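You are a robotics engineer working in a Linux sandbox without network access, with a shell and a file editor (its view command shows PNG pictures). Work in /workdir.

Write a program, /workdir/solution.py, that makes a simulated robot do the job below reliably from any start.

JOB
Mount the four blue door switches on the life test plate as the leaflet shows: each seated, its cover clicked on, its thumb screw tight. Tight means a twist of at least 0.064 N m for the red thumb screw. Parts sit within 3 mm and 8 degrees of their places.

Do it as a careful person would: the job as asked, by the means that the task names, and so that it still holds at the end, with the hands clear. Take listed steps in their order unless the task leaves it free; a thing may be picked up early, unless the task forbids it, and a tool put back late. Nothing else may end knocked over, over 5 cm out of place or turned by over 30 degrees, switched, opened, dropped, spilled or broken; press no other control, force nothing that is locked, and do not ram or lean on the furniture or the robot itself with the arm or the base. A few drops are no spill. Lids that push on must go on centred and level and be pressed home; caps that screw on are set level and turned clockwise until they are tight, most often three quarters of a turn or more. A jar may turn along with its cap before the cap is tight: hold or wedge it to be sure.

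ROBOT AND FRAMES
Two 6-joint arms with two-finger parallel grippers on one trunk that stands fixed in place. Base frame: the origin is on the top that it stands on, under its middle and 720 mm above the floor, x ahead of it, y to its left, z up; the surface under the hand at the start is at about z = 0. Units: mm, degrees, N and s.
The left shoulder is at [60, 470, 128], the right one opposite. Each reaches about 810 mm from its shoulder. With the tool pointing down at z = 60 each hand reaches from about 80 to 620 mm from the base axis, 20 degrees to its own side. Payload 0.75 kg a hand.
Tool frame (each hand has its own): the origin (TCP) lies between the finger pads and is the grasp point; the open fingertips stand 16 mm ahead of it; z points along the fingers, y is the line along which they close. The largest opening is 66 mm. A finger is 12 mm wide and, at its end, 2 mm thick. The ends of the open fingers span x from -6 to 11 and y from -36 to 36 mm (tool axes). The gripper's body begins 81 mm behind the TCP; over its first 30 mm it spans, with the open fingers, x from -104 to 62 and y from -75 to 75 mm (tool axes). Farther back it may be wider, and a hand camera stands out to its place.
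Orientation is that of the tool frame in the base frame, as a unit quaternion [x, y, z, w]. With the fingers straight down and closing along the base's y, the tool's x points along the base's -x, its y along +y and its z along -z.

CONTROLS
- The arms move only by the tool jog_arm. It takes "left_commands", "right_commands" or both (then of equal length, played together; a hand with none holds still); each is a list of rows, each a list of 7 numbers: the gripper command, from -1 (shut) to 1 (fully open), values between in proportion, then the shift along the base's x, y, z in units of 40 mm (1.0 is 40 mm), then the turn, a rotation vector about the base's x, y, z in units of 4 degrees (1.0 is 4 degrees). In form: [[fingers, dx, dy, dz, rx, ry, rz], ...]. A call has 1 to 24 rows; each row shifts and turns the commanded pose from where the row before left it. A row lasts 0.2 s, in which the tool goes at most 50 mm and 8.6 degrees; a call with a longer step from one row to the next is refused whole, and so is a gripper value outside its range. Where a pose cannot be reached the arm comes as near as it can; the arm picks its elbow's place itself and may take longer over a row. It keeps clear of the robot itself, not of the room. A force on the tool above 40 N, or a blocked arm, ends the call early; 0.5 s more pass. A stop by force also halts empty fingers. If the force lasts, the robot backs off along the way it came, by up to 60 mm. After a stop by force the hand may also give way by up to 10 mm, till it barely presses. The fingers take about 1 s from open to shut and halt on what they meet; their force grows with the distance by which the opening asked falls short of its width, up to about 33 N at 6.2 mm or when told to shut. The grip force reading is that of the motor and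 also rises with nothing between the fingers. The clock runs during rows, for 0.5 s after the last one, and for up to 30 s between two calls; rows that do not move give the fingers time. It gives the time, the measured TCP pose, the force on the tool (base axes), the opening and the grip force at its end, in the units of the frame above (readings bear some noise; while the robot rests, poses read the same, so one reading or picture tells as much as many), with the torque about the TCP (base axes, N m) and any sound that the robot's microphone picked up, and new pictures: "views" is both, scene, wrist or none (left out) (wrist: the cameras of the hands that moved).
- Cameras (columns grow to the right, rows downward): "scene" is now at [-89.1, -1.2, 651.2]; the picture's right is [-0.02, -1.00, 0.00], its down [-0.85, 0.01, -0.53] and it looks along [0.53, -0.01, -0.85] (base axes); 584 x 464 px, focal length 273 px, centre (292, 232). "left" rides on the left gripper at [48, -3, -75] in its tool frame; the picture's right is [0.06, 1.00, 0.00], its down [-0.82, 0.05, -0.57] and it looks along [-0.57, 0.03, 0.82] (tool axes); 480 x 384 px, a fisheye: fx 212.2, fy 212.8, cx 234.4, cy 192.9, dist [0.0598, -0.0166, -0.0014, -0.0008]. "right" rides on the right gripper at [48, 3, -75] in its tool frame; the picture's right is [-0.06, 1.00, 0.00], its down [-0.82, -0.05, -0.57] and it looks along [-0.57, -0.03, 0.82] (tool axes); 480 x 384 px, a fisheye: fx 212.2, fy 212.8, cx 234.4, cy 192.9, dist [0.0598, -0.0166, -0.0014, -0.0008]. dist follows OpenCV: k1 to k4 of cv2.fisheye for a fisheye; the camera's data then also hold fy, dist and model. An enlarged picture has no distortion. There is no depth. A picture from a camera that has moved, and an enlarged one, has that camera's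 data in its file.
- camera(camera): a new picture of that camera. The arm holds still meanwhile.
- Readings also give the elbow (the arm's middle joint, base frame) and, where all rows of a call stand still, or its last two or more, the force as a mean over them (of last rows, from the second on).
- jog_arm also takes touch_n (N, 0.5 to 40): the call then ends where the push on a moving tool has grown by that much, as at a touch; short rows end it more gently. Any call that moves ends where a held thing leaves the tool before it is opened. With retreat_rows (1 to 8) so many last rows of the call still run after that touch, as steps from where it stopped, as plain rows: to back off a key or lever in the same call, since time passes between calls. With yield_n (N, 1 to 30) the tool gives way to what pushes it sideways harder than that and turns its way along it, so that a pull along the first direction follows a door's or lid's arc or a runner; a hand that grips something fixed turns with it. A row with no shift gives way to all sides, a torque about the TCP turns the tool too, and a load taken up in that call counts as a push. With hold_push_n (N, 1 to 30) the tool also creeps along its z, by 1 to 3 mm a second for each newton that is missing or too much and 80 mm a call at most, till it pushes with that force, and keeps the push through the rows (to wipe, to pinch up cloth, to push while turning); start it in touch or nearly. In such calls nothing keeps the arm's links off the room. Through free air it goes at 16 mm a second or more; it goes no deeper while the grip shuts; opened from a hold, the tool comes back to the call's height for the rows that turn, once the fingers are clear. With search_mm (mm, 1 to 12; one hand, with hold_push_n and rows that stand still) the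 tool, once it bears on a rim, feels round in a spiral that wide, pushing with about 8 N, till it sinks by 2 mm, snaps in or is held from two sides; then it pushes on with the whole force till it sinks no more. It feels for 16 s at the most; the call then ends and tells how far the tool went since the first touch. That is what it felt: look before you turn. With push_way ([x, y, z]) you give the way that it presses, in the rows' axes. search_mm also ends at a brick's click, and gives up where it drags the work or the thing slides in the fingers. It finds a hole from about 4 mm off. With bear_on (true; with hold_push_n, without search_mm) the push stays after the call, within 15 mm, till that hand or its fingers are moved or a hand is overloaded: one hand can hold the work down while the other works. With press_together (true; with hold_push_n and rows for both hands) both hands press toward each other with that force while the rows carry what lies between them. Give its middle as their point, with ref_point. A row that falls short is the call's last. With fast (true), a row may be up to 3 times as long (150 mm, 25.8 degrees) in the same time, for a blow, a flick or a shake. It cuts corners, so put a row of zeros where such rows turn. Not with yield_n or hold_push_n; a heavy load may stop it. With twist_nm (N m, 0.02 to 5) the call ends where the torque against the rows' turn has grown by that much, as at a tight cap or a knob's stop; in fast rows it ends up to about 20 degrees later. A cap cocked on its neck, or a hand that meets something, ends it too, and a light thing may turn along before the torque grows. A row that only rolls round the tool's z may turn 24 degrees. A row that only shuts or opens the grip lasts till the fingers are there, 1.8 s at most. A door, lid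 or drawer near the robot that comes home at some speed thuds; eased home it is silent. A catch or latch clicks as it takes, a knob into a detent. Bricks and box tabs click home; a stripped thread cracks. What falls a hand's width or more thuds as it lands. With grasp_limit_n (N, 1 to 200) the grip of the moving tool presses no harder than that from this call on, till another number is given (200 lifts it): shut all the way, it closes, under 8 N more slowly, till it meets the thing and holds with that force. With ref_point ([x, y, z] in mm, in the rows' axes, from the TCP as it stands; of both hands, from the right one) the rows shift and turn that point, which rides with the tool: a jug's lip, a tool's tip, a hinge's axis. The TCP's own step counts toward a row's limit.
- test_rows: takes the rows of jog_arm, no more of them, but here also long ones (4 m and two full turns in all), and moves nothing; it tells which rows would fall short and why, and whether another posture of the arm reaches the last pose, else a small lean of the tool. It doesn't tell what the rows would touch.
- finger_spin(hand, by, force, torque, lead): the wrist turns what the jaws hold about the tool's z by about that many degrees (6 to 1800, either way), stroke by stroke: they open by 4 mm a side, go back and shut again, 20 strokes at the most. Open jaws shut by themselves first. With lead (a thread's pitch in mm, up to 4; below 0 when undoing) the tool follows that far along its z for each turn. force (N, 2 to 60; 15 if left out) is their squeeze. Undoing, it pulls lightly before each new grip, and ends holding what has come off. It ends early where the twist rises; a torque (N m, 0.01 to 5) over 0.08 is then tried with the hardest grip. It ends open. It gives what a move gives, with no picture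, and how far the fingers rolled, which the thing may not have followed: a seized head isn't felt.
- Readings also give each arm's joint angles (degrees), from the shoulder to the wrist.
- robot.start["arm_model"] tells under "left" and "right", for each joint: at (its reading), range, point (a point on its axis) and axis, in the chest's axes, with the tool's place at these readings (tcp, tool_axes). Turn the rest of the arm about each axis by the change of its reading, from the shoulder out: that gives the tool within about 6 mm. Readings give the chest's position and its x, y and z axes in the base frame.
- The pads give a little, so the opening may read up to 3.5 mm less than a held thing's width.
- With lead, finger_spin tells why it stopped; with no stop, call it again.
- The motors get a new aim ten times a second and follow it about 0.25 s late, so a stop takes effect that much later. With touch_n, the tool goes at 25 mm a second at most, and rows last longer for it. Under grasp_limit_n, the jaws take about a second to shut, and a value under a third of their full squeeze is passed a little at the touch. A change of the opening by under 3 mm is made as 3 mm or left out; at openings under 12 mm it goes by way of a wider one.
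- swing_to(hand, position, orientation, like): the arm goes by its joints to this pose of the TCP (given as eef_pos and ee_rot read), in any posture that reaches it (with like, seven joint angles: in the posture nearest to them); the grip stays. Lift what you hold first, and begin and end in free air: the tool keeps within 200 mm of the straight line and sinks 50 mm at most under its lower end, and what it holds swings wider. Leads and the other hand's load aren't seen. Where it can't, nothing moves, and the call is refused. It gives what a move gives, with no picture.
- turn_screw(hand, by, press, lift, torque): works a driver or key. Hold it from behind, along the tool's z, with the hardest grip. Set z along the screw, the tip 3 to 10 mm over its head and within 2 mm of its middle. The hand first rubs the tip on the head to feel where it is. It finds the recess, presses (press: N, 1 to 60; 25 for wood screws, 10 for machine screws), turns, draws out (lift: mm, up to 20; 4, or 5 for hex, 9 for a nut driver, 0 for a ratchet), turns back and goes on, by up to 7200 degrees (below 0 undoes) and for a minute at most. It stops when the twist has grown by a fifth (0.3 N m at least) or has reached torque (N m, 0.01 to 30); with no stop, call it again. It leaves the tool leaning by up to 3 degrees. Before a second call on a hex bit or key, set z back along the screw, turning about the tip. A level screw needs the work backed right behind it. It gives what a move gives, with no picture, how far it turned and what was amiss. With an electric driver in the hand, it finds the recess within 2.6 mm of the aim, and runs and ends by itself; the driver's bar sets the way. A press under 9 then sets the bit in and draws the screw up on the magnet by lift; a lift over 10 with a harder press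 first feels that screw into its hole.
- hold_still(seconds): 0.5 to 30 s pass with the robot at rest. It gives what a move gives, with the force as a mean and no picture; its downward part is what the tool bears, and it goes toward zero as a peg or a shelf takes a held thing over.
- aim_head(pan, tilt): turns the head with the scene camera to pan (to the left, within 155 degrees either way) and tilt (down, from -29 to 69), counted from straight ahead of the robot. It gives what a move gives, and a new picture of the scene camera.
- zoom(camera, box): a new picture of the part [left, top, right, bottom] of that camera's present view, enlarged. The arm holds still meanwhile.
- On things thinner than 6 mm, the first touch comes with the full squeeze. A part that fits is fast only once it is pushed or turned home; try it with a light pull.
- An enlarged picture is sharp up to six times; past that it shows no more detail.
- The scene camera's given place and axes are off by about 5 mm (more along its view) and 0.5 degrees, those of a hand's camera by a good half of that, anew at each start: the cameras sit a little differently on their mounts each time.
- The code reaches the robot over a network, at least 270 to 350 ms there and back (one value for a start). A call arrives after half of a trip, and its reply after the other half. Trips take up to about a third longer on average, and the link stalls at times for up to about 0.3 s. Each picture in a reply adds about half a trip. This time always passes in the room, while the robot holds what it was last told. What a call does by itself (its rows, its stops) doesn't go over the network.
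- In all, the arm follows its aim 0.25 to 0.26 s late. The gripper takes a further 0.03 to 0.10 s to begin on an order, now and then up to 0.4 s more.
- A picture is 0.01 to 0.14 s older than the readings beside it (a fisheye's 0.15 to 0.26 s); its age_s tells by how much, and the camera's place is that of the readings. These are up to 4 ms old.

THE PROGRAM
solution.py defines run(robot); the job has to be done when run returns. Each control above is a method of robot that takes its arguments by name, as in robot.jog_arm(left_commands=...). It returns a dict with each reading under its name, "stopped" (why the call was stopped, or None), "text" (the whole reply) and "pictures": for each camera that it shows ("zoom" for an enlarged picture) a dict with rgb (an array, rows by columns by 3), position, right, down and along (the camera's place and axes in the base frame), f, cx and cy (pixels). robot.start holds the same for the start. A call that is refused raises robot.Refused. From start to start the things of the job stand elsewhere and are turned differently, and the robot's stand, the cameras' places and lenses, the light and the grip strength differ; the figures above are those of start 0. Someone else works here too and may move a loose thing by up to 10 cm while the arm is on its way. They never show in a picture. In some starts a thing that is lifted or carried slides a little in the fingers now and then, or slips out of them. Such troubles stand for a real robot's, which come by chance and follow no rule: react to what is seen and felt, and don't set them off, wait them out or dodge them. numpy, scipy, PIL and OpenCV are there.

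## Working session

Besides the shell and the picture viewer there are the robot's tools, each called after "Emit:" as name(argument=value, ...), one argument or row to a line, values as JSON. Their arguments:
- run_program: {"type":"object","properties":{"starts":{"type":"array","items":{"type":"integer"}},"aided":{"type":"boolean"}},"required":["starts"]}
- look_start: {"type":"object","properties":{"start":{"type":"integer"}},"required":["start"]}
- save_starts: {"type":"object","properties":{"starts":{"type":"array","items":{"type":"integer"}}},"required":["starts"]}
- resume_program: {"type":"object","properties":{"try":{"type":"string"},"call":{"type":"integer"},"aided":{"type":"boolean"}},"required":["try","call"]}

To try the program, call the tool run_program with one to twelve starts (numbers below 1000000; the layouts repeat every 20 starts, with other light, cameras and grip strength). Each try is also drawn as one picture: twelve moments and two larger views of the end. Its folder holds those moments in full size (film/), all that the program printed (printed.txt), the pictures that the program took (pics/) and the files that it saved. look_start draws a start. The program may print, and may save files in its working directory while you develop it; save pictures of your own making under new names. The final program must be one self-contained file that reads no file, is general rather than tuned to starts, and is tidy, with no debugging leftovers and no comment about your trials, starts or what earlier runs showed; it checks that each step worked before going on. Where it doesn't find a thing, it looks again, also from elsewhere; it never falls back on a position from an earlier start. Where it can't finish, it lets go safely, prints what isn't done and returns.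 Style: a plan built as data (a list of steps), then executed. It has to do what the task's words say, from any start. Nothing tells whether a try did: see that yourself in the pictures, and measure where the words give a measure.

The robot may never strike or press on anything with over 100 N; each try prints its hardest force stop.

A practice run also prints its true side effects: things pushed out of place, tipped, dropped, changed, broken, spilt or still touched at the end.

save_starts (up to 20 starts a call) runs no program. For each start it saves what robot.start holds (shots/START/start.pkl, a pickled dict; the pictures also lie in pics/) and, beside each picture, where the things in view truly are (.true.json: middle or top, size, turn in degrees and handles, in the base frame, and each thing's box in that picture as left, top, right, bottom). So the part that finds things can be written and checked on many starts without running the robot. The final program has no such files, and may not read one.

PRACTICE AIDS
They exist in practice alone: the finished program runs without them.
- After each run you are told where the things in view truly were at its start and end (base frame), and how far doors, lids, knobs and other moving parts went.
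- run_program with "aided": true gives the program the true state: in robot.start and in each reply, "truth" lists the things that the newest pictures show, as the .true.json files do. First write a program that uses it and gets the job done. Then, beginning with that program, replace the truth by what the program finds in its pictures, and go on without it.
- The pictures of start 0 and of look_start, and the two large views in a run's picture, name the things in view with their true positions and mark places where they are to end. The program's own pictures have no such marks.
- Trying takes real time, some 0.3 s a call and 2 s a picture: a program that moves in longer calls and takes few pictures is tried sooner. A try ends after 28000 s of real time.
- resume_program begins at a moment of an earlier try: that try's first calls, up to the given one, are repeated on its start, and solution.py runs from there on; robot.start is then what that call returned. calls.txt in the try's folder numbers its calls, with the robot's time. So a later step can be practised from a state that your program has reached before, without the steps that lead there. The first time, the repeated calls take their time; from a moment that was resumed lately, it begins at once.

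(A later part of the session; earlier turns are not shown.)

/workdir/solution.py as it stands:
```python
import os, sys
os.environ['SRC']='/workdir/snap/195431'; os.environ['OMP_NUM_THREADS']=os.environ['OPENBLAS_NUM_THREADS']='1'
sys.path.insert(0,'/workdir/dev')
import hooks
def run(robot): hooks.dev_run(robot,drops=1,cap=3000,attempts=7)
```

```bash
cd /workdir; cat src/g_plan.py
```

```text
# ---------------------------------------------------------------- planning grasps and routes

JOINT_LOW = np.array([-30, -60, 29, -125, 14, -166])    # the range that plans keep to
JOINT_HIGH = np.array([75.5, 66, 160, 125, 120, 166])
JOINT_ZONE = np.array([3, 10, 20, 20, 15, 15])          # how near to its ends a posture gets awkward
HOVER = 45          # how far back from a part the hand looks at it
LIFT = 36           # how far a part is lifted before it travels
AT_HAND = (20, 14)  # how far a grasp may be from the one that the hand hovers over, mm and degrees
WIDE, NARROW, RELEASE = 17, 10, 11  # how much wider than a part the fingers open to take it, in tight places, and to let go
SHUT = 4            # how far they are open to push a part
PUSH_HEIGHTS = (3.5, 15.5, 20, 31, 43)  # of their tips then: over the bench, the plate, the blocks, the sockets, the posts
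SKEWS = (0, 30, -30)    # by how much closing fingers may have to turn a part that is hard to get at
MOST_TILT = 52      # of a hand that picks or sets down
MOST_SLOPE = 0.65   # of the line along which its fingers close
TIP = np.array([2.5, 0, 16])    # between the fingertips, in the tool frame
PALM = Body([(box(-20, 20, -76, 76, -102, -76), DARK), (box(18, 63, -13, 13, -96, -73), DARK),
             (box(-108, -72, -30, 30, -140, -98), DARK), (box(-72, -36, -30, 30, -140, -110), DARK),
             (box(-36, 30, -34, 34, -235, -88), DARK)], spacing=14)


@cache
def hand_points(opening):
    """Points on the hand, in the tool frame, and how far each has to keep from things."""
    finger = np.vstack([box(-1.7, 8.4, 0, 1.6, 16, 16), box(-16, 16, 4, 20.5, -24, -24), box(-25, 25, 6, 25, -50, -50)])
    points = Body([(finger[::2] + [0, opening / 2, 0], DARK)], spacing=4).points
    points = np.vstack([points, points * [1, -1, 1], PALM.points])
    return points, np.minimum(0.8 + 0.1 * (TIP[2] - points[:, 2]), 12)


def clearance(arm, joints, opening, things, load=(), most=25):
    """How much room an arm and the points of its load have to spare among the things, up to most."""
    _, elbow, wrist, tool = (arm.base @ frame for frame in arm.linkage.links(joints + arm.offsets))
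    points, margins = hand_points(round(opening))
    points = np.vstack([apply(tool, np.vstack([points, *load])), np.linspace(elbow[:3, 3], wrist[:3, 3], 7)])
    margins = np.r_[margins, np.full(len(points) - len(margins) - 7, 2), np.full(7, 45)]
    spare = distance_to(things, points, margins + most) - margins
    return np.maximum(spare, spare / (1 + margins / 10)).min()


def tilt(tools):
    return np.degrees(np.arccos(np.clip(-tools[..., 2, 2], -1, 1)))


def level_enough(tools):
    return (tilt(tools) < MOST_TILT) & (np.abs(tools[..., 2, 1]) < MOST_SLOPE)


def effort(arm, tools):
    """How awkward tool poses are to reach, to lift from and to draw back from; endless where it can't be done."""
    joints = arm.solve(np.stack([tools, shift(z=LIFT) @ tools, tools @ shift(z=-0.75 * HOVER)]))
    room = (np.minimum(joints - JOINT_LOW, JOINT_HIGH - joints) / JOINT_ZONE).min(0)
    lowest = (tools[..., 2, :3] @ PALM.corners.T).min(-1) + tools[..., 2, 3]
    possible = (room > 0).all(-1) & (lowest > 11) & (np.ptp(joints, axis=0).max(-1) < 30)
    return np.where(possible, 3 * (np.maximum(1 - room, 0) ** 2).sum(-1) + (tilt(tools) / 25) ** 2 + (np.maximum(22 - lowest, 0) / 8) ** 2, np.inf)


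def crowding(arm, tools, opening, things):
    """What it costs that the hand comes so near to things in these poses."""
    spare = 4
    for joints in arm.solve(np.array(tools)):
        spare = clearance(arm, joints, opening, things, most=spare)
        if spare < -2.5:
            return np.inf
    return ((4 - spare) / 2) ** 2 + 8 * max(0, 0.5 - spare)


def route(arm, goal, things, load=()):
    """Postures by which an arm gets to a goal posture with room to spare: it rises and draws back as far as it has to."""
    things = [*things, FLOOR]

    def spare(joints):
        return clearance(arm, joints, arm.opening if arm.holding else max(arm.opening, 33 * (arm.grip + 1)), things, load)

    def shortfall(postures):
        ends = [(spare(end), arm.tool(end)) for end in (arm.read, goal)]
        worst = 0
        for start, end in zip([arm.read, *postures], postures):
            for joints in arm.between(start, end, 22, 10):
                wanted = min(22, *(room + 0.3 * gap(tool, arm.tool(joints))[0] for room, tool in ends))
                worst = max(worst, wanted - 3 - spare(joints))
        return worst

    options = []
    for rise, draw in ((0, 0), (5, 0), (10, 0), (8, 8), (17, 0), (17, 12), (26, 20), (36, 34)):
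        raised = [np.clip(end + [0, -rise, draw, 0, 0, 0], np.minimum(end, JOINT_LOW), np.maximum(end, JOINT_HIGH)) for end in (arm.read, goal)]
        postures = [*raised, goal] if rise else [goal]
        options.append((shortfall(postures), postures))
        if options[-1][0] <= 0:
            break
    return min(options, key=lambda option: option[0])[1]


@cache
def pinch_grasps(kind):
    """Tool poses in a part's frame that close on it, and the pinch that each uses."""
    grasps, pinches = [], []
    for pinch, pitch, side in itertools.product(kind.pinches, range(0, 360, 5), (1, -1)):
        way = rot(pinch.axis * pitch) @ (-X if pinch.axis is Z else -Z)
        grasps.append(pose(np.c_[np.cross(side * pinch.axis, way), side * pinch.axis, way], pinch.centre) @ shift(*Z * pinch.depth - TIP))
        pinches.append(pinch)
    return np.array(grasps), pinches


@dataclass
class Move:
    """How an arm is to take a part, and where the part is to go."""
    arm: Arm
    part: Part
    pinch: Pinch
    grasp: np.ndarray           # the tool's pose in the part's frame
    tool: np.ndarray = None     # and on the part as it lies
    opening: float = 66.0
    depth: float = 0.0          # how far the fingertips reach past the pinch's centre
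    cost: float = 0.0
    goal: np.ndarray = None
    mounts: bool = False

    @property
    def hover(self):
        return self.tool @ shift(z=-HOVER)

    def variants(self):
        """The move itself, and as it can be made in tight places: opened less, reaching less far, or to one side."""
        yield self
        opening, spare = max(self.opening - WIDE, self.pinch.width) + NARROW, min(0.6 * self.depth, self.depth - self.pinch.least)
        for back, aside in itertools.product((0, spare) if spare > 1.8 else (0,), (0, 2.5, -2.5)):
            yield replace(self, opening=opening, depth=self.depth - back, tool=self.tool @ shift(0, aside, -back),
                          grasp=self.grasp @ shift(z=-back), cost=self.cost + 1.5 + 0.8 * back + abs(aside))


def ways_to_take(arm, part, failures, skew=0):
    """Every way in which the arm could close on the part, things around it aside; closing may turn it by the skew."""
    grasps, pinches = pinch_grasps(part.kind)
    widths, depths, leasts, is_spare = np.array([(pinch.width, pinch.depth, pinch.least, pinch is not pinches[0]) for pinch in pinches]).T
    is_axial = np.array([pinch.axis is Z for pinch in pinches])
    side, blindness = part.kind.blind
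    hidden = ramp(angle_between((grasps @ arm.mount)[:, :3, 3] - pinches[0].centre, side), 36, 20) ** 2 * (1 - is_spare)
    floor, moves = part.kind.lowest(part.frame), []
    for spin, frame in enumerate(part.kind.alike(part.frame)):
        frame = turned_about(frame, rot(UP * skew), apply(frame, pinches[0].centre))
        tools = frame @ grasps
        slope = np.abs(tools[:, 2, 1])
        openings = np.minimum(widths + np.where(slope < 0.2, WIDE, NARROW) + abs(skew) / 3, 66)
        lowest = tools[:, 2, :3] @ TIP + tools[:, 2, 3] - 5.4 * np.abs(tools[:, 2, 0]) - (openings / 2 + 1.6) * slope
        back = np.maximum(floor + 1.2 - lowest, 0) / np.maximum(-tools[:, 2, 2], 0.1)
        tools[:, :3, 3] -= tools[:, :3, 2] * back[:, None]
        usable = np.flatnonzero(level_enough(tools) & (depths - back > leasts) & ~(is_axial & (spin > 0)) & ~((is_spare > 0) & (skew != 0)))
        if len(usable):
            costs = effort(arm, tools[usable]) + (6 * (back / depths) ** 2 + (slope / 0.25) ** 2 + 3 * is_spare + blindness * hidden)[usable]
            moves += [Move(arm, part, pinches[k], inv(frame) @ tools[k], tools[k], openings[k], depths[k] - back[k], cost)
                      for k, cost in zip(usable, costs) if np.isfinite(cost)]
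    if moves:
        tools = np.array([move.tool for move in moves])
        extra = sum(8 * close(tools, tool @ turn(z=spin), 20, 25) for tool in failures for spin in (0, 180))
        extra = extra + abs(skew) / 2 - 3 * close(tools, arm.pose @ shift(z=HOVER), *AT_HAND)
        for move, cost in zip(moves, extra):
            move.cost += cost
    return moves


def roomiest(moves, onward, things, count=16):
    """The best moves once room for the hand is counted; onward is the least that each will cost afterwards."""
    ranked, totals = [], onward + [move.cost for move in moves]
    for k in np.argsort(totals)[:200]:
        if not np.isfinite(totals[k]) or (len(ranked) >= count and totals[k] >= ranked[count - 1][0]):
            break
        chosen = replace(moves[k], cost=np.inf)
        for move in moves[k].variants():
            if move.cost < chosen.cost:
                cost = move.cost + crowding(move.arm, [move.tool, move.tool @ shift(z=-18), move.hover], move.opening, things)
                chosen = replace(move, cost=cost) if cost < chosen.cost else chosen
        if np.isfinite(chosen.cost):
            ranked.append((onward[k] + chosen.cost, chosen))
            ranked.sort(key=lambda item: item[0])
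    return [move for _, move in ranked[:count]]


def cheapest(moves, goals, price, things):
    """The move and goal that cost least; price tells what the tool's poses at the goals cost."""
    if not moves:
        return None
    tools = goals @ np.array([move.grasp for move in moves])[:, None]
    costs, checked = price(tools) + [[move.cost] for move in moves], set()
    while len(checked) < 200 and np.isfinite(costs.min()):
        row, column = pair = np.unravel_index(costs.argmin(), costs.shape)
        move = moves[row]
        if pair in checked:
            return replace(move, goal=goals[column], cost=costs[pair])
        checked.add(pair)
        costs[pair] += crowding(move.arm, [tools[pair], tools[pair] @ shift(z=-25)], move.pinch.width + RELEASE, things)
    return None


def mounting_effort(arm, kind, tools, slack=0):
    return np.where(tilt(tools) < kind.most_tilt + slack, effort(arm, tools) + 2 * (tilt(tools) / kind.most_tilt) ** 2, np.inf)


def plan_seating(move, homes, things, slack=0):
    """The best of these poses in which to mount a part that is held as the move says, if there is one."""
    return cheapest([move], homes, partial(mounting_effort, move.arm, move.part.kind, slack=slack), things)


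def plan_mounting(arm, part, home, things, failures):
    """The best way for an arm to take a part straight to its home, if there is one."""
    moves = [move for move in ways_to_take(arm, part, failures) if move.pinch is part.kind.pinches[0]]
    if not moves:
        return None
    goals, price = part.kind.alike(home), partial(mounting_effort, arm, part.kind)
    onward = price(goals @ np.array([move.grasp for move in moves])[:, None]).min(1)
    move = cheapest(roomiest(moves, onward, things), goals, price, things)
    return move and replace(move, mounts=True)


def headroom(tools, things):
    """What it costs that the wrist comes so near to the tall things in these tool poses."""
    room = distance_to([thing for thing in things if thing[0].high[2] > 100], tools[..., :3, 3] - 170 * tools[..., :3, 2], 105)
    return ((105 - room) / 12) ** 2


def free_places(arms, part, lean, home, things):
    """Poses in which a part could be let go on the bench, and how much trouble it would still be to mount it from each."""
    kind, rarity = part.kind, part.kind.leans.get(lean, 0.02)
    grid = at_height(np.array(list(itertools.product(range(110, 460, 25), range(-250, 380, 25)))), 5)
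    room = distance_to(things, grid, 75)
    free = (room > 33) & (norm(grid - home[:3, 3], axis=1) < 260)
    places, poses = np.array([shift(x, y) for x, y, _ in grid[free]])[:, None], kind.resting(lean, 30)
    rests = places @ np.array([kind.settled(frame) for frame in poses])
    values = 60 + norm(rests[..., :3, 3] - home[:3, 3], axis=-1) / 15
    grasps, pinches = pinch_grasps(kind)
    tools = rests[0, 0] @ grasps
    handy = level_enough(tools) & (np.abs(tools[:, 2, 1]) < 0.1)
    direct = handy & (tilt(tools) < MOST_TILT - 8) & [pinch is pinches[0] and k % 4 < 2 for k, pinch in enumerate(pinches)]
    righted = np.array([kind.resting(usual)[0] for usual in kind.righted])[:, None] @ grasps
    righting = handy & level_enough(righted).any(0) & (rarity > 0.02)
    for arm in arms:
        for k in np.flatnonzero(direct | righting):
            plan = direct[k] and plan_seating(Move(arm, part, pinches[k], grasps[k]), kind.alike(home), things)
            cost = min(plan.cost if plan else np.inf, 15 + 2 * (tilt(righted[:, k]).min() / 25) ** 2 if righting[k] else np.inf)
            if np.isfinite(cost):
                values = np.minimum(values, cost + 1.5 * effort(arm, rests @ grasps[k]) + headroom(rests @ grasps[k], things))
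    wanted_room = 75 if rarity else 55
    values += 200 * rarity + ((np.maximum(wanted_room - room, 0) / 10) ** 2 + norm(grid - part.middle, axis=1) / 150)[free, None]
    return (places @ poses).reshape(-1, 4, 4), values.ravel()


def plan_setting_down(arms, moves, home, things):
    """The best of the moves, all of one part, that lays it where it is easier to mount."""
    part, plans = moves[0].part, []
    for lean in dict.fromkeys([*part.kind.righted, *part.kind.leans]):
        if any(plan.cost < 45 for plan in filter(None, plans)):
            break
        goals, values = free_places(arms, part, lean, home, things)
        values += sum(12 * close(goals, frame, 70, 50) for frame in part.laid)
        values[close(goals, part.frame, 30, 25)] = np.inf
        for arm in {move.arm for move in moves}:
            def price(tools):
                return np.where(level_enough(tools), values + effort(arm, tools) + (tools[..., 2, 1] / 0.25) ** 2, np.inf)
            own = [move for move in moves if move.arm is arm]
            tools = goals[0] @ np.array([move.grasp for move in own])
            onward = np.where(level_enough(tools), (tilt(tools) / 25) ** 2, np.inf)
            plans.append(cheapest(roomiest(own, onward, things), goals, price, things))
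    return min(filter(None, plans), key=lambda move: move.cost, default=None)


def way_out(frame, things):
    """How far along a frame's x a part can be pushed toward free room, and how much room it has there."""
    ahead = np.arange(40, 170, 8)
    room = distance_to(things, apply(frame, np.outer(ahead, X) + 5 * Z)).clip(0)
    most = np.maximum.accumulate(room)
    room[np.logical_or.accumulate((most > 8) & (room < most / 2))] = 0
    return ahead[room.argmax()], room.max()


def plan_push(arms, place, plate, things, tried):
    """An arm, and tool poses along which its shut fingers push whatever lies at a place out into the open."""
    hands = np.array([turn(*lean) @ turn(z=yaw) @ DOWN @ shift(*-TIP)
                      for yaw in range(0, 360, 90) for lean in ((0, 0), (12, 0), (-12, 0), (0, 16), (0, -16))])
    options, plan, least = [], None, np.inf
    for heading in range(0, 360, 90):
        frame = shift(*place[:2]) @ pose(plate[:3, :3]) @ turn(z=heading)
        length, room = way_out(frame, things)
        for aside, z in itertools.product(range(-18, 19, 3), PUSH_HEIGHTS):
            tips = frame @ np.array([shift(max(x, -44), aside, z + max(-44 - x, 0)) for x in range(-76, length - 10, 8)])
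            if z < place[2] + 6 and distance_to(things, tips[:, :3, 3]).min() > 3:
                cost = (aside / 5) ** 2 + z / 4 + length / 30 - room / 2 + sum(10 * (norm(tips[0, :3, 3] - tip) < 20) for tip in tried)
                options += [(cost + extra, arm, tips, hand) for arm in arms
                            for extra, hand in zip(effort(arm, tips[[0, -1], None] @ hands).max(0), hands)]
    for cost, arm, tips, hand in sorted(options, key=lambda option: option[0])[:800]:
        if cost < least and (cost := cost + crowding(arm, tips[::2] @ hand, SHUT, things) / 2) < least:
            plan, least = (arm, tips @ hand), cost
    return plan


def views_of(arm, frame, height, things, count):
    """Up to count tool poses from which the hand camera looks down on a place, the easiest first."""
    views = np.array([frame @ turn(z=yaw) @ DOWN @ turn(y=pitch) @ turn(x=roll) @ shift(z=-height)
                      for yaw in range(0, 360, 30) for pitch in (-20, 0, 20) for roll in (-15, 0, 15)])
    costs = effort(arm, views)
    clear = (views[k] for k in np.argsort(costs) if np.isfinite(costs[k]) and clearance(arm, arm.solve(views[k]), 66, things) > 20)
    return list(itertools.islice(clear, count))


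def plan_calibration(arm, plate, things, count):
    """Views of the plate that are as unlike in posture as can be."""
    views = [view for y in (-60, 0, 60) for view in views_of(arm, plate @ shift(10, y, 25), 90, things, 100)]
    views = sorted(views, key=partial(effort, arm))[:150]
    if not views:
        raise Trouble(f"the {arm.side} hand does not get over the plate")
    joints, chosen = arm.solve(np.array(views)) * (3, 1, 1, 1, 1, 0.4), [0]
    while len(chosen) < count:
        chosen.append(norm(joints[:, None] - joints[chosen], axis=2).min(1).argmax())
    return [views[k] for k in chosen]
```

```bash
cd /workdir; cat src/h_job.py
```

```text
# ---------------------------------------------------------------- the job

OVER = 28   # how high over its home a part is lined up
DESCENT = {SWITCH: ((-0.3, 18), (-1, 10), (-2, 4), (-2, -2)),   # the way home, as (x, z) from there
           COVER: ((0, 20), (0, 11.5), (0, 5.5), (0, 0.5)),
           SCREW: ((0, 11), (0, 4), (0, -1.5))}
AS_TAKEN = (1, 0.8, 0.8, 1.5, 1.2, 1.5)     # how freely a held part is fitted, in the tool frame,
SLID = (4, 0.8, 4, 5, 8, 2)                 # and one that has slid in the fingers
SLIDES = ((0, 0, 0), (8, 0, 0), (-8, 0, 0), (0, 12, 0), (0, -12, 0), (0, 25, 0), (0, -25, 0))
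NEARBY = 35         # how near to a part a failed grasp counts against it
MOST_PUSHES = 6     # after so many, things that can't be made out are left alone
STROKE = 160        # the wrist turns a screw from minus to plus this angle, and only to zero near the end
TWIST = 0.14        # N m at which a screw counts as tight
THREAD = 1440       # degrees from a screw that stands in its hole to a tight one
SINKING = 3.2       # and how far it sinks meanwhile


class Job:
    """The steps of the job. Each checks its result, and raises Trouble where it is not as it should be."""

    def __init__(self, robot):
        self.robot, self.bench = robot, Bench(robot)
        self.arms = {side: Arm(robot, side) for side in ("left", "right")}
        self.intended = None    # the move by which a part is about to be taken
        self.carried = None     # the move of the part that a hand holds
        self.failures = []      # tool poses at which taking a part did not work out
        self.pushes = []        # where the fingertips set out to push something free
        self.fastened = set()   # parts that have clicked on or taken their thread, and must not be lifted again
        self.turned = {}        # how far each screw has been turned
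        self.surveyed = None    # the kind of part for which the bench was last surveyed
        self.scene_of_trouble = BENCH_MIDDLE

    # ------------------------------------------------ moving about

    def go(self, arm, tool):
        for other in self.arms.values():
            if other is not arm:
                self.park(other)
        load = [apply(inv(self.carried.grasp), self.carried.part.kind.body.points[::6])] if self.carried else []
        arm.travel(route(arm, arm.solve(tool), self.bench.things(), load))

    def park(self, arm):
        rest = arm.linkage.solve(shift(250, arm.linkage.shoulder[1], 220) @ DOWN)
        if np.abs(arm.read - rest).max() > 3:
            arm.travel([*route(arm, np.r_[arm.read[0], rest[1:]], self.bench.things()), rest])

    def clear_hands(self):
        for arm in self.arms.values():
            self.park(arm)

    def wake(self):
        for arm in self.arms.values():
            arm.anchor()
        self.clear_hands()

    def recover(self):
        """Get both hands free and out of the way, whatever they were at."""
        self.failures += [self.intended.tool] if self.intended else []
        self.surveyed = self.intended = None
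        for arm in self.arms.values():
            arm.anchor()
            if arm.pose[2, 3] < 150:
                self.scene_of_trouble = arm.pose[:3, 3] * (1, 1, 0)
            if arm.holding and self.carried and self.carried.arm is arm:
                arm.glide(shift(z=OVER) @ arm.pose)
                self.lay_aside(self.carried, self.bench.plate)
            elif arm.pose[2, 3] < 100:
                self.let_go(arm)
        self.carried = None
        self.clear_hands()

    # ------------------------------------------------ looking

    def find_plate(self):
        self.robot.aim_head(pan=0, tilt=62)
        self.bench.find_plate()
        self.bench.survey()

    def survey(self, kind):
        """Find the loose parts: with the head camera and, where some of this kind are missing, with the hands'."""
        self.clear_hands()
        self.bench.survey()
        suspects = self.bench.suspects(kind)[:3]
        for place in suspects:
            if arm := self.bench.missing(kind) and self.view(shift(*place), 60):
                self.examine(arm, kind, place)
        places = [apply(self.bench.plate, (10, y, 0)) for y in (-55, 55)] + list(LOOKOUTS)
        for place in sorted([self.scene_of_trouble, *places], key=lambda place: norm(place - self.scene_of_trouble)):
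            if arm := self.bench.missing(kind) and self.view(shift(*place), 120):
                self.seek(arm, kind, place)
        if self.bench.missing(kind) and len(self.pushes) < MOST_PUSHES and any([self.push_free(place) for place in suspects]):
            raise Trouble(f"a {kind.name} could not be made out as it lay")
        self.surveyed = kind

    def seek(self, arm, kind, place):
        """Look closely at whatever has the colour of a missing part around a place."""
        masks = [(body, frame) for body, frame in self.bench.things() if body is kind.body or body.high[2] > 45]
        picture = arm.look(place + box(-100, 100, -100, 100, 0, 0))
        for spot in likely_places(picture, kind, [arm.fingers, *masks])[:6]:
            if self.bench.missing(kind):
                self.examine(arm, kind, perch(picture.frame[:3, 3], spot, self.bench.things()))

    def examine(self, arm, kind, place):
        """Take what the hand camera shows at a place for a missing part, if it fits well enough."""
        found = self.look_at(arm, kind, place)
        part, eye = Part(kind, found.frame), (arm.pose @ arm.mount)[:3, 3]
        others = [other for other in [*self.bench.loose, *self.bench.mounted.values()] if other.kind is kind]
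        if found.quality > kind.plausible + 0.08 and not any(part.overlaps(other, eye) for other in others):
            self.bench.loose.append(part)

    def look_at(self, arm, kind, place, part=None):
        """The best fit of a part about at a place in an enlarged picture of the hand camera."""
        expected = [turned_about(part.frame, rot(UP * yaw), place) for yaw in (-8, 0, 8)] if part else ()
        return recognise(arm.look(place + box(-36, 36, -36, 36, -8, 8)), kind, place, self.bench.things(part), arm.fingers, expected)

    def view(self, frame, height):
        """Bring a hand's camera over a place; returns the arm, if one gets there."""
        views = [(arm, view) for arm in self.arms.values() for view in views_of(arm, frame, height, self.bench.things(), 1)]
        arm, view = min(views, key=lambda item: effort(*item), default=(None, None))
        if arm:
            arm.grip = 1.0
            self.go(arm, view)
        return arm

    def calibrate(self, side):
        """Learn how far an arm's readings are off, from several views of the plate."""
        arm, plate = self.arms[side], self.bench.plate
        arm.set_opening(66)
        if arm.measure_mount() < 0.4:
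            raise Trouble(f"the {side} camera does not show its fingers")
        for view in plan_calibration(arm, plate, self.bench.things(), 9):
            self.go(arm, view if arm.sightings else view @ shift(z=-40))
            picture = arm.look(apply(plate, PLATE.bounds) if not arm.sightings else apply(arm.pose, box(-30, 70, -60, 60, 50, 50)))
            radius, angle = (14, 3) if arm.sightings else (40, 6)
            guesses = [plate @ turn(z=yaw) for yaw in np.arange(-angle, angle + 1, 3)]
            found = locate(picture, PLATE, guesses, radius, (radius,) * 3 + (angle,) * 3, 2, [arm.fingers])
            found = fit(picture, PLATE, found.frame, 1.5, screens=[arm.fingers])
            if found.quality > 0.45:
                arm.calibrate(found.frame, plate)
                if len(arm.sightings) >= 5 and gap(found.frame, plate)[0] < 3:
                    return
        arm.sightings.clear()
        raise Trouble(f"the views of the {side} camera do not agree")

    def inspect(self, arm, part):
        """Find a loose part anew, from close by."""
        found = self.look_at(arm, part.kind, part.middle, part)
        if found.quality < part.kind.plausible:
            self.bench.loose.remove(part)
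            raise Trouble(f"the {part.kind.name} is not where it was")
        part.frame = found.frame

    def measure_grasp(self, move, picture):
        """Find how the held part sits in the fingers."""
        arm, kind = move.arm, move.part.kind
        picture, held, screens = picture.within(arm.pose), inv(move.grasp), [(make_fingers(arm.opening), np.eye(4))]
        found = fit(picture, kind.body, held, 1.5, AS_TAKEN, screens)
        for slide in SLIDES:
            if not any(slide) or found.quality < kind.sure - 0.1:
                slid = fit(picture, kind.body, turned_about(held, rot(slide), TIP - 6 * Z), 4, SLID, screens)
                found = best([found, Fit(slid.frame, slid.quality - 0.06)])
        if found.quality < kind.plausible - 0.05:
            raise Trouble(f"the {kind.name} does not show in the fingers")
        move.grasp, move.part.frame = inv(found.frame), arm.pose @ found.frame

    def sight(self, arm, station, others=()):
        """A picture of a station, and how the plate in it lies off its place; others are parts in front of it."""
        plate = self.bench.plate
        points = [apply(plate @ shift(y=STATIONS[station]), box(-30, 50, -48, 48, 12, 40))]
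        picture = arm.look(np.vstack(points + [apply(part.frame, part.kind.body.bounds) for part in others]))
        screens = [arm.fingers, *((part.kind.body, part.frame) for part in [*self.bench.mounted.values(), *others])]
        found = locate(picture, PLATE, [plate], 8, (5, 5, 5, 1, 1, 1), 1, screens)
        if found.quality < 0.3:
            raise Trouble("the plate does not show in the hand camera")
        return picture, found.frame @ inv(plate)

    def sits(self, arm, station, part):
        """Whether the hand camera shows a part at its home."""
        kind = part.kind
        part.frame = home = self.bench.home(kind, station)
        picture, offset = self.sight(arm, station, [part])
        screens = [arm.fingers, *((body, offset @ frame) for body, frame in near(self.bench.things(), part.middle, 40))]
        found = locate(picture, kind.body, [offset @ home], 6, (3, 3, 3, 5, 5, 5), 1, screens)
        seen = inv(offset) @ found.frame
        miss = apply(seen, kind.body.middle) - part.middle
        angle = angle_between(seen[:3, 2], UP) if kind is SCREW else gap(seen, home)[1]
        return found.quality > kind.plausible and norm(miss[:2]) < 2.8 and -6.5 < miss[2] < 3.2 and angle < 7

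    def check(self, arm, station, part):
        """See that a part sits at its home, looking from other sides where one look leaves a doubt."""
        kind = part.kind
        self.bench.mounted.pop((kind, station), None)
        views = (view for height in (70, 100) for view in views_of(arm, part.frame, height, self.bench.things(), 1))
        while not self.sits(arm, station, part):
            view = next(views, None)
            if view is None:
                self.bench.loose.append(part)
                raise Trouble(f"the {kind.name} does not sit at its place")
            self.go(arm, view)
        self.bench.mounted[kind, station] = part

    # ------------------------------------------------ taking parts and laying them down

    def choose(self, parts, home):
        """The best move that brings one of the parts to its home, or nearer to that."""
        arms, things = self.arms.values(), self.bench.things
        parts = [part for part in parts if sum(norm(tool[:3, 3] - part.middle) < NEARBY for tool in self.failures) < 2]
        moves = [plan_mounting(arm, part, home, things(part), self.failures) for part in parts for arm in arms]
        for part in parts if all(move.cost > 22 for move in filter(None, moves)) else ():
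            ways = [move for arm in arms for skew in SKEWS for move in ways_to_take(arm, part, self.failures, skew)]
            moves.append(ways and plan_setting_down(arms, ways, home, things(part)))
        return min(filter(None, moves), key=lambda move: move.cost + 8 * (not move.mounts) + move.part.middle[1] / 100, default=None)

    def approach(self, kind, home):
        """Bring a hand over a part, and settle there how to take it."""
        parts = [part for part in self.bench.loose if part.kind is kind]
        if not parts:
            raise Trouble(f"no {kind.name} is in view")
        parts = list(filter(self.bench.is_on_plate, parts)) or parts
        move = self.choose(parts, home)
        for part in parts:
            if arm := not move and self.view(shift(*part.middle), 80):
                self.inspect(arm, part)
                move = self.choose([part], home)
        for _ in range(4):
            if not move:
                self.push_free(parts[0].middle, parts[0])
                break
            self.intended, arm, hover = move, move.arm, move.hover
            arm.grip = move.opening / 33 - 1
            self.go(arm, hover)
            self.inspect(arm, move.part)
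            move = self.choose([move.part], home) or self.choose(parts, home)
            if move and move.arm is arm and close(move.hover, hover, *AT_HAND):
                return move
        raise Trouble(f"no {kind.name} could be taken as it lay")

    def push_free(self, place, part=None):
        """Push what lies at a place toward the open, as far as it goes lightly; returns whether a hand got to it."""
        self.failures = [tool for tool in self.failures if norm(tool[:3, 3] - place) > NEARBY]
        plan = plan_push(self.arms.values(), place, self.bench.plate, self.bench.things(part), self.pushes)
        if plan:
            arm, path = plan
            self.pushes.append(apply(path[0], TIP))
            self.intended, arm.grip = None, SHUT / 33 - 1
            self.go(arm, path[0])
            for tool in path:
                arm.glide(tool, 4)
                if gap(arm.pose, tool)[0] > 6:
                    break
            arm.anchor()
            arm.glide(shift(z=LIFT) @ arm.pose)
        return bool(plan)

    def pick_up(self, move):
        self.intended, arm, part = move, move.arm, move.part
        arm.grip = move.opening / 33 - 1
        arm.glide(move.tool @ shift(z=-28), 8)
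        for back in (12, 3):
            arm.glide(move.tool @ shift(z=-back))
        arm.settle(move.tool, TIP, 1.2, 1.0, 4)
        miss = apply(inv(move.tool) @ arm.pose, TIP) - TIP
        if norm(miss[:2]) > 3.5 or miss[2] < min(-2.5, move.pinch.least + 1 - move.depth):
            raise Trouble(f"the fingers do not get round the {part.kind.name}")
        arm.set_opening(0)
        if not -4.5 < arm.opening - move.pinch.width < 2:
            raise Trouble(f"the fingers shut to {arm.opening} mm on the {part.kind.name}")
        move.grasp, self.carried = move.grasp @ shift(miss[0], 0, miss[2]), move
        self.bench.loose.remove(part)
        arm.glide(shift(z=LIFT) @ move.tool, 8)
        self.measure_grasp(move, arm.look(apply(arm.pose @ inv(move.grasp), part.kind.body.bounds), 60))
        self.intended = None

    def let_go(self, arm):
        """Open the fingers a little and draw them back."""
        if arm.grip < -0.9:
            arm.set_opening(arm.opening + RELEASE + 1)
        self.carried = None
        arm.glide(arm.pose @ shift(z=-HOVER), 8)

    def lay_aside(self, move, home):
        """Lay the held part on the bench where it is best taken from anew, or else back where it lay."""
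        arm, part = move.arm, move.part
        plan = plan_setting_down(self.arms.values(), [replace(move, tool=arm.pose, cost=0)], home, self.bench.things())
        tool = plan.goal @ move.grasp if plan else move.tool
        self.go(arm, shift(z=OVER) @ tool)
        for height in (8, 0.5):
            arm.glide(shift(z=height) @ tool)
        arm.anchor()
        part.frame = part.kind.settled(plan.goal) if plan else tool @ inv(move.grasp)
        part.laid += (part.frame,)
        self.bench.loose.append(part)
        self.let_go(arm)

    # ------------------------------------------------ mounting

    def is_mounted(self, kind, station):
        return (kind, station) in self.bench.mounted

    def mount(self, kind, station):
        """Bring a part to its home at a station, laying it down on the way where it has to be taken otherwise."""
        home = self.bench.home(kind, station)
        if self.surveyed is not kind:
            self.survey(kind)
        for part in self.bench.loose if (kind, station) in self.fastened else ():
            if part.kind is kind and close(kind.alike(part.frame), home, 8, 12).any():
                self.bench.loose.remove(part)
                self.bench.mounted[kind, station] = Part(kind, home)
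                return None
        for _ in range(5):
            move = self.approach(kind, home)
            self.pick_up(move)
            if move.mounts and self.put_in(move, station):
                return self.check(move.arm, station, move.part)
            self.lay_aside(move, home)
        raise Trouble(f"the {kind.name} does not go into its place")

    def fits(self, move, homes):
        """Whether the part, as it is held, can be mounted in one of these poses; the best becomes the move's goal."""
        plan = plan_seating(move, homes, self.bench.things(), slack=6)
        move.goal = plan and plan.goal
        return bool(plan)

    def put_in(self, move, station):
        """Line the held part up over its station, lower it and let go; returns whether it went in."""
        arm, part, kind = move.arm, move.part, move.part.kind
        if not self.fits(move, kind.alike(self.bench.home(kind, station))):
            return False
        self.go(arm, shift(z=OVER) @ move.goal @ move.grasp)
        arm.clicked = False
        for _ in range(3):
            part.frame = arm.pose @ inv(move.grasp)
            picture, offset = self.sight(arm, station, [part])
            self.measure_grasp(move, picture)
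            if not self.fits(move, move.goal[None]):
                break
            home = offset @ move.goal
            height = self.lower(move, home)
            if self.snap_on(arm, station, height) if kind is COVER else height < 3:
                self.turned[station] = 0
                self.let_go(arm)
                return True
            arm.glide(shift(z=OVER - self.height(move, home)) @ arm.pose)
        return False

    @staticmethod
    def height(move, home):
        return (inv(home) @ move.arm.pose @ inv(move.grasp))[2, 3]

    def lower(self, move, home):
        """Lower the held part to its home till something holds it up; returns how high over it it is then."""
        (x, z), *path = DESCENT[move.part.kind]
        move.arm.settle(home @ shift(x, 0, z) @ move.grasp, inv(move.grasp)[:3, 3], 0.7)
        for x, z in path:
            move.arm.glide(home @ shift(x, 0, z) @ move.grasp, 3)
            if self.height(move, home) > z + 4.5:
                break
        move.arm.anchor()
        return self.height(move, home)

    def snap_on(self, arm, station, height):
        """Press the held cover on till it clicks, feeling round for the switch where it rests too high."""
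        press, feel = partial(arm.push_down, 30, 10), partial(arm.push_down, 22, 3, search_mm=3)
        for push in (press, feel, press) if height < 5 else (feel, press) if height < 8.5 else ():
            if not arm.clicked:
                push()
        if arm.clicked:
            self.fastened.add((COVER, station))
        return arm.clicked

    def tighten(self, station):
        """Turn a screw in, stroke by stroke, till the wrist has felt it tight twice."""
        head = self.bench.home(SCREW, station) @ shift(z=40)
        tools = head @ np.array([turn(z=yaw) @ DOWN for yaw in range(0, 360, 30)])
        arm = min(self.arms.values(), key=lambda arm: effort(arm, tools).min())
        tool = min(tools, key=lambda tool: abs(arm.solve(tool)[5]))
        tool = tool @ turn(z=-STROKE - arm.linkage.sign * arm.solve(tool)[5]) @ shift(x=-1)
        arm.grip = 30 / 33 - 1
        self.go(arm, shift(z=OVER) @ tool)
        tool = self.sight(arm, station)[1] @ tool
        arm.glide(shift(z=16) @ tool)
        tight = 0
        while tight < 2 and self.turned[station] < THREAD + 1000:
            arm.settle(shift(z=-0.6 * SINKING * min(self.turned[station] / THREAD, 1)) @ tool, TIP - 4 * Z)
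            arm.anchor()
            arm.set_opening(0)
            if not 16 < arm.opening < 21:
                self.let_go(arm)
                self.check(arm, station, self.bench.mounted[SCREW, station])
                raise Trouble("the fingers do not hold the screw's head")
            stopped = self.stroke(arm, station, self.turned[station] > THREAD - 600 or tight)
            tight = 0 if not stopped else tight + 1 if arm.rolled < 45 - STROKE else 1
            arm.set_opening(30)
            arm.roll(-STROKE, 22)
        self.let_go(arm)
        if tight < 2:
            self.fastened.remove((SCREW, station))
            self.bench.loose.append(self.bench.mounted.pop((SCREW, station)))
            raise Trouble("the screw does not take its thread")
        if self.turned[station] < THREAD / 2:
            raise Trouble("the screw binds before it is home")

    def stroke(self, arm, station, gently):
        """Turn the held screw by one stroke; returns whether the twist stopped it."""
        self.fastened.add((SCREW, station))
        try:
            arm.roll(*((0, 7) if gently else (STROKE, 22)), twist_nm=TWIST)
            return False
        except Tight:
            return True
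        finally:
            self.turned[station] += arm.rolled + STROKE


# ---------------------------------------------------------------- the plan

ATTEMPTS = 8


@dataclass(frozen=True)
class Step:
    name: str
    action: Callable
    arguments: tuple = ()
    holds: Callable = lambda *_: True   # whether its result still stands


def mounting(words, kind, station):
    return Step(f"{words} at {station}", Job.mount, (kind, station), Job.is_mounted)


PLAN = [Step("draw the arms back", Job.wake),
        Step("find the plate and the parts", Job.find_plate),
        *(Step(f"calibrate the {side} arm", Job.calibrate, (side,)) for side in ("left", "right")),
        *(mounting("seat the switch", SWITCH, station) for station in STATIONS),
        *(mounting("click on the cover", COVER, station) for station in STATIONS),
        *(step for station in STATIONS for step in (mounting("put in the screw", SCREW, station),
                                                    Step(f"tighten the screw at {station}", Job.tighten, (station,)))),
        Step("clear the hands", Job.clear_hands)]


def attempt(job, name, action, *arguments):
    """Whether an action went through without trouble."""
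    try:
        action(job, *arguments)
        return True
    except (Trouble, job.robot.Refused) as trouble:
        print(f"{name}: {trouble}")
        return False


def carry_out(job, done):
    """Take the first open step till none is left; after each trouble the hands are freed. Returns the steps not done."""
    troubles = Counter()
    while pending := [step for step in PLAN if step not in done or not step.holds(job, *step.arguments)]:
        step = pending[0]
        if attempt(job, step.name, step.action, *step.arguments):
            done.add(step)
            continue
        troubles[step] += 1
        if not any(attempt(job, "free the hands", Job.recover) for _ in range(4)) or troubles[step] == ATTEMPTS:
            break
    return pending


def run(robot):
    pending = carry_out(Job(robot), set())
    print("Not done: " + "; ".join(step.name for step in pending) if pending else "All four switches are mounted.")
```

```bash
cd /workdir; mkdir -p snap/s_2100 && cp src/*.py snap/s_2100/; ls dev; cat dev/off.py dev/sub.py mk.sh build.sh; ls runs | tail -30
```

```text
__pycache__
an1.py
an2.py
an3.py
base.py
blk1.py
body.pkl
body1.py
body2.py
cal1.pkl
cal1.py
cal2.py
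core.py
data.py
dbg1.py
dbg2.py
dbg3.py
dbg4.py
dbg5.py
diff1.py
drops1.py
exp.py
exp_cal.py
exp_switch.py
fit1.pkl
fit1.py
fit2.pkl
fit2.py
fit3.pkl
fit3.py
fit4.py
fit5.py
fit6.py
hand1.py
hooks.py
lag1.py
lag2.py
lag3.py
lag4.py
lav.py
lay.py
leaf1.py
lint.py
off.py
plot.py
pm.py
push1.py
rec1.py
rec2.py
rec3.py
seg1.py
sim_plan.py
sim_rare.py
spies.py
sub.py
sus1.py
sv1.py
sv2.py
sv3.py
tile.py
tum1.py
und1.py
import sys,os; sys.path.insert(0,'/workdir/dev'); os.environ['OMP_NUM_THREADS']=os.environ['OPENBLAS_NUM_THREADS']='1'
from hooks import *
import hooks
class R: start=pickle.load(open('/workdir/shots/0/start.pkl','rb')); n=0; clock=0; Refused=KeyError
CUR['robot']=R; LOG[0]=sys.stdout
def kept(path):
    p,*rest=load(path); return (Picture(cv2.imdecode(p[0],1),*p[1:]),*rest)
KIND={k.name:k for k in KINDS}
def sub(path,pairs):
    s=open(path).read()
    for a,b in pairs:
        assert s.count(a)==1,(path,a,s.count(a))
        s=s.replace(a,b)
    open(path,'w').write(s)
#!/bin/bash
# usage: mk.sh 'extra args for dev_run'   - snapshot the sources and write a development solution.py
d=/workdir/snap/$(date +%H%M%S); mkdir -p $d; cp /workdir/src/*.py $d/
cat > /workdir/solution.py <<EOT
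import os, sys
os.environ['SRC']='$d'; os.environ['OMP_NUM_THREADS']=os.environ['OPENBLAS_NUM_THREADS']='1'
sys.path.insert(0,'/workdir/dev')
import hooks
def run(robot): hooks.dev_run(robot,$1)
EOT
#!/bin/bash
# the self-contained program
d=/workdir/snap/build_$(date +%H%M%S); mkdir -p $d; cp /workdir/src/*.py $d/
cat /workdir/src/[a-y]_*.py > /workdir/solution.py
python3 -c "import ast,sys; ast.parse(open('/workdir/solution.py').read())" && wc -l /workdir/solution.py
033_start29
033_start30
034_start31
034_start32
034_start33
034_start34
034_start35
034_start37
034_start38
034_start39
034_start41
034_start42
034_start45
034_start47
035_start48
035_start49
036_start48
037_start48
038_start50
038_start51
038_start52
038_start53
038_start54
038_start55
038_start56
038_start57
038_start58
038_start59
038_start60
038_start61
```

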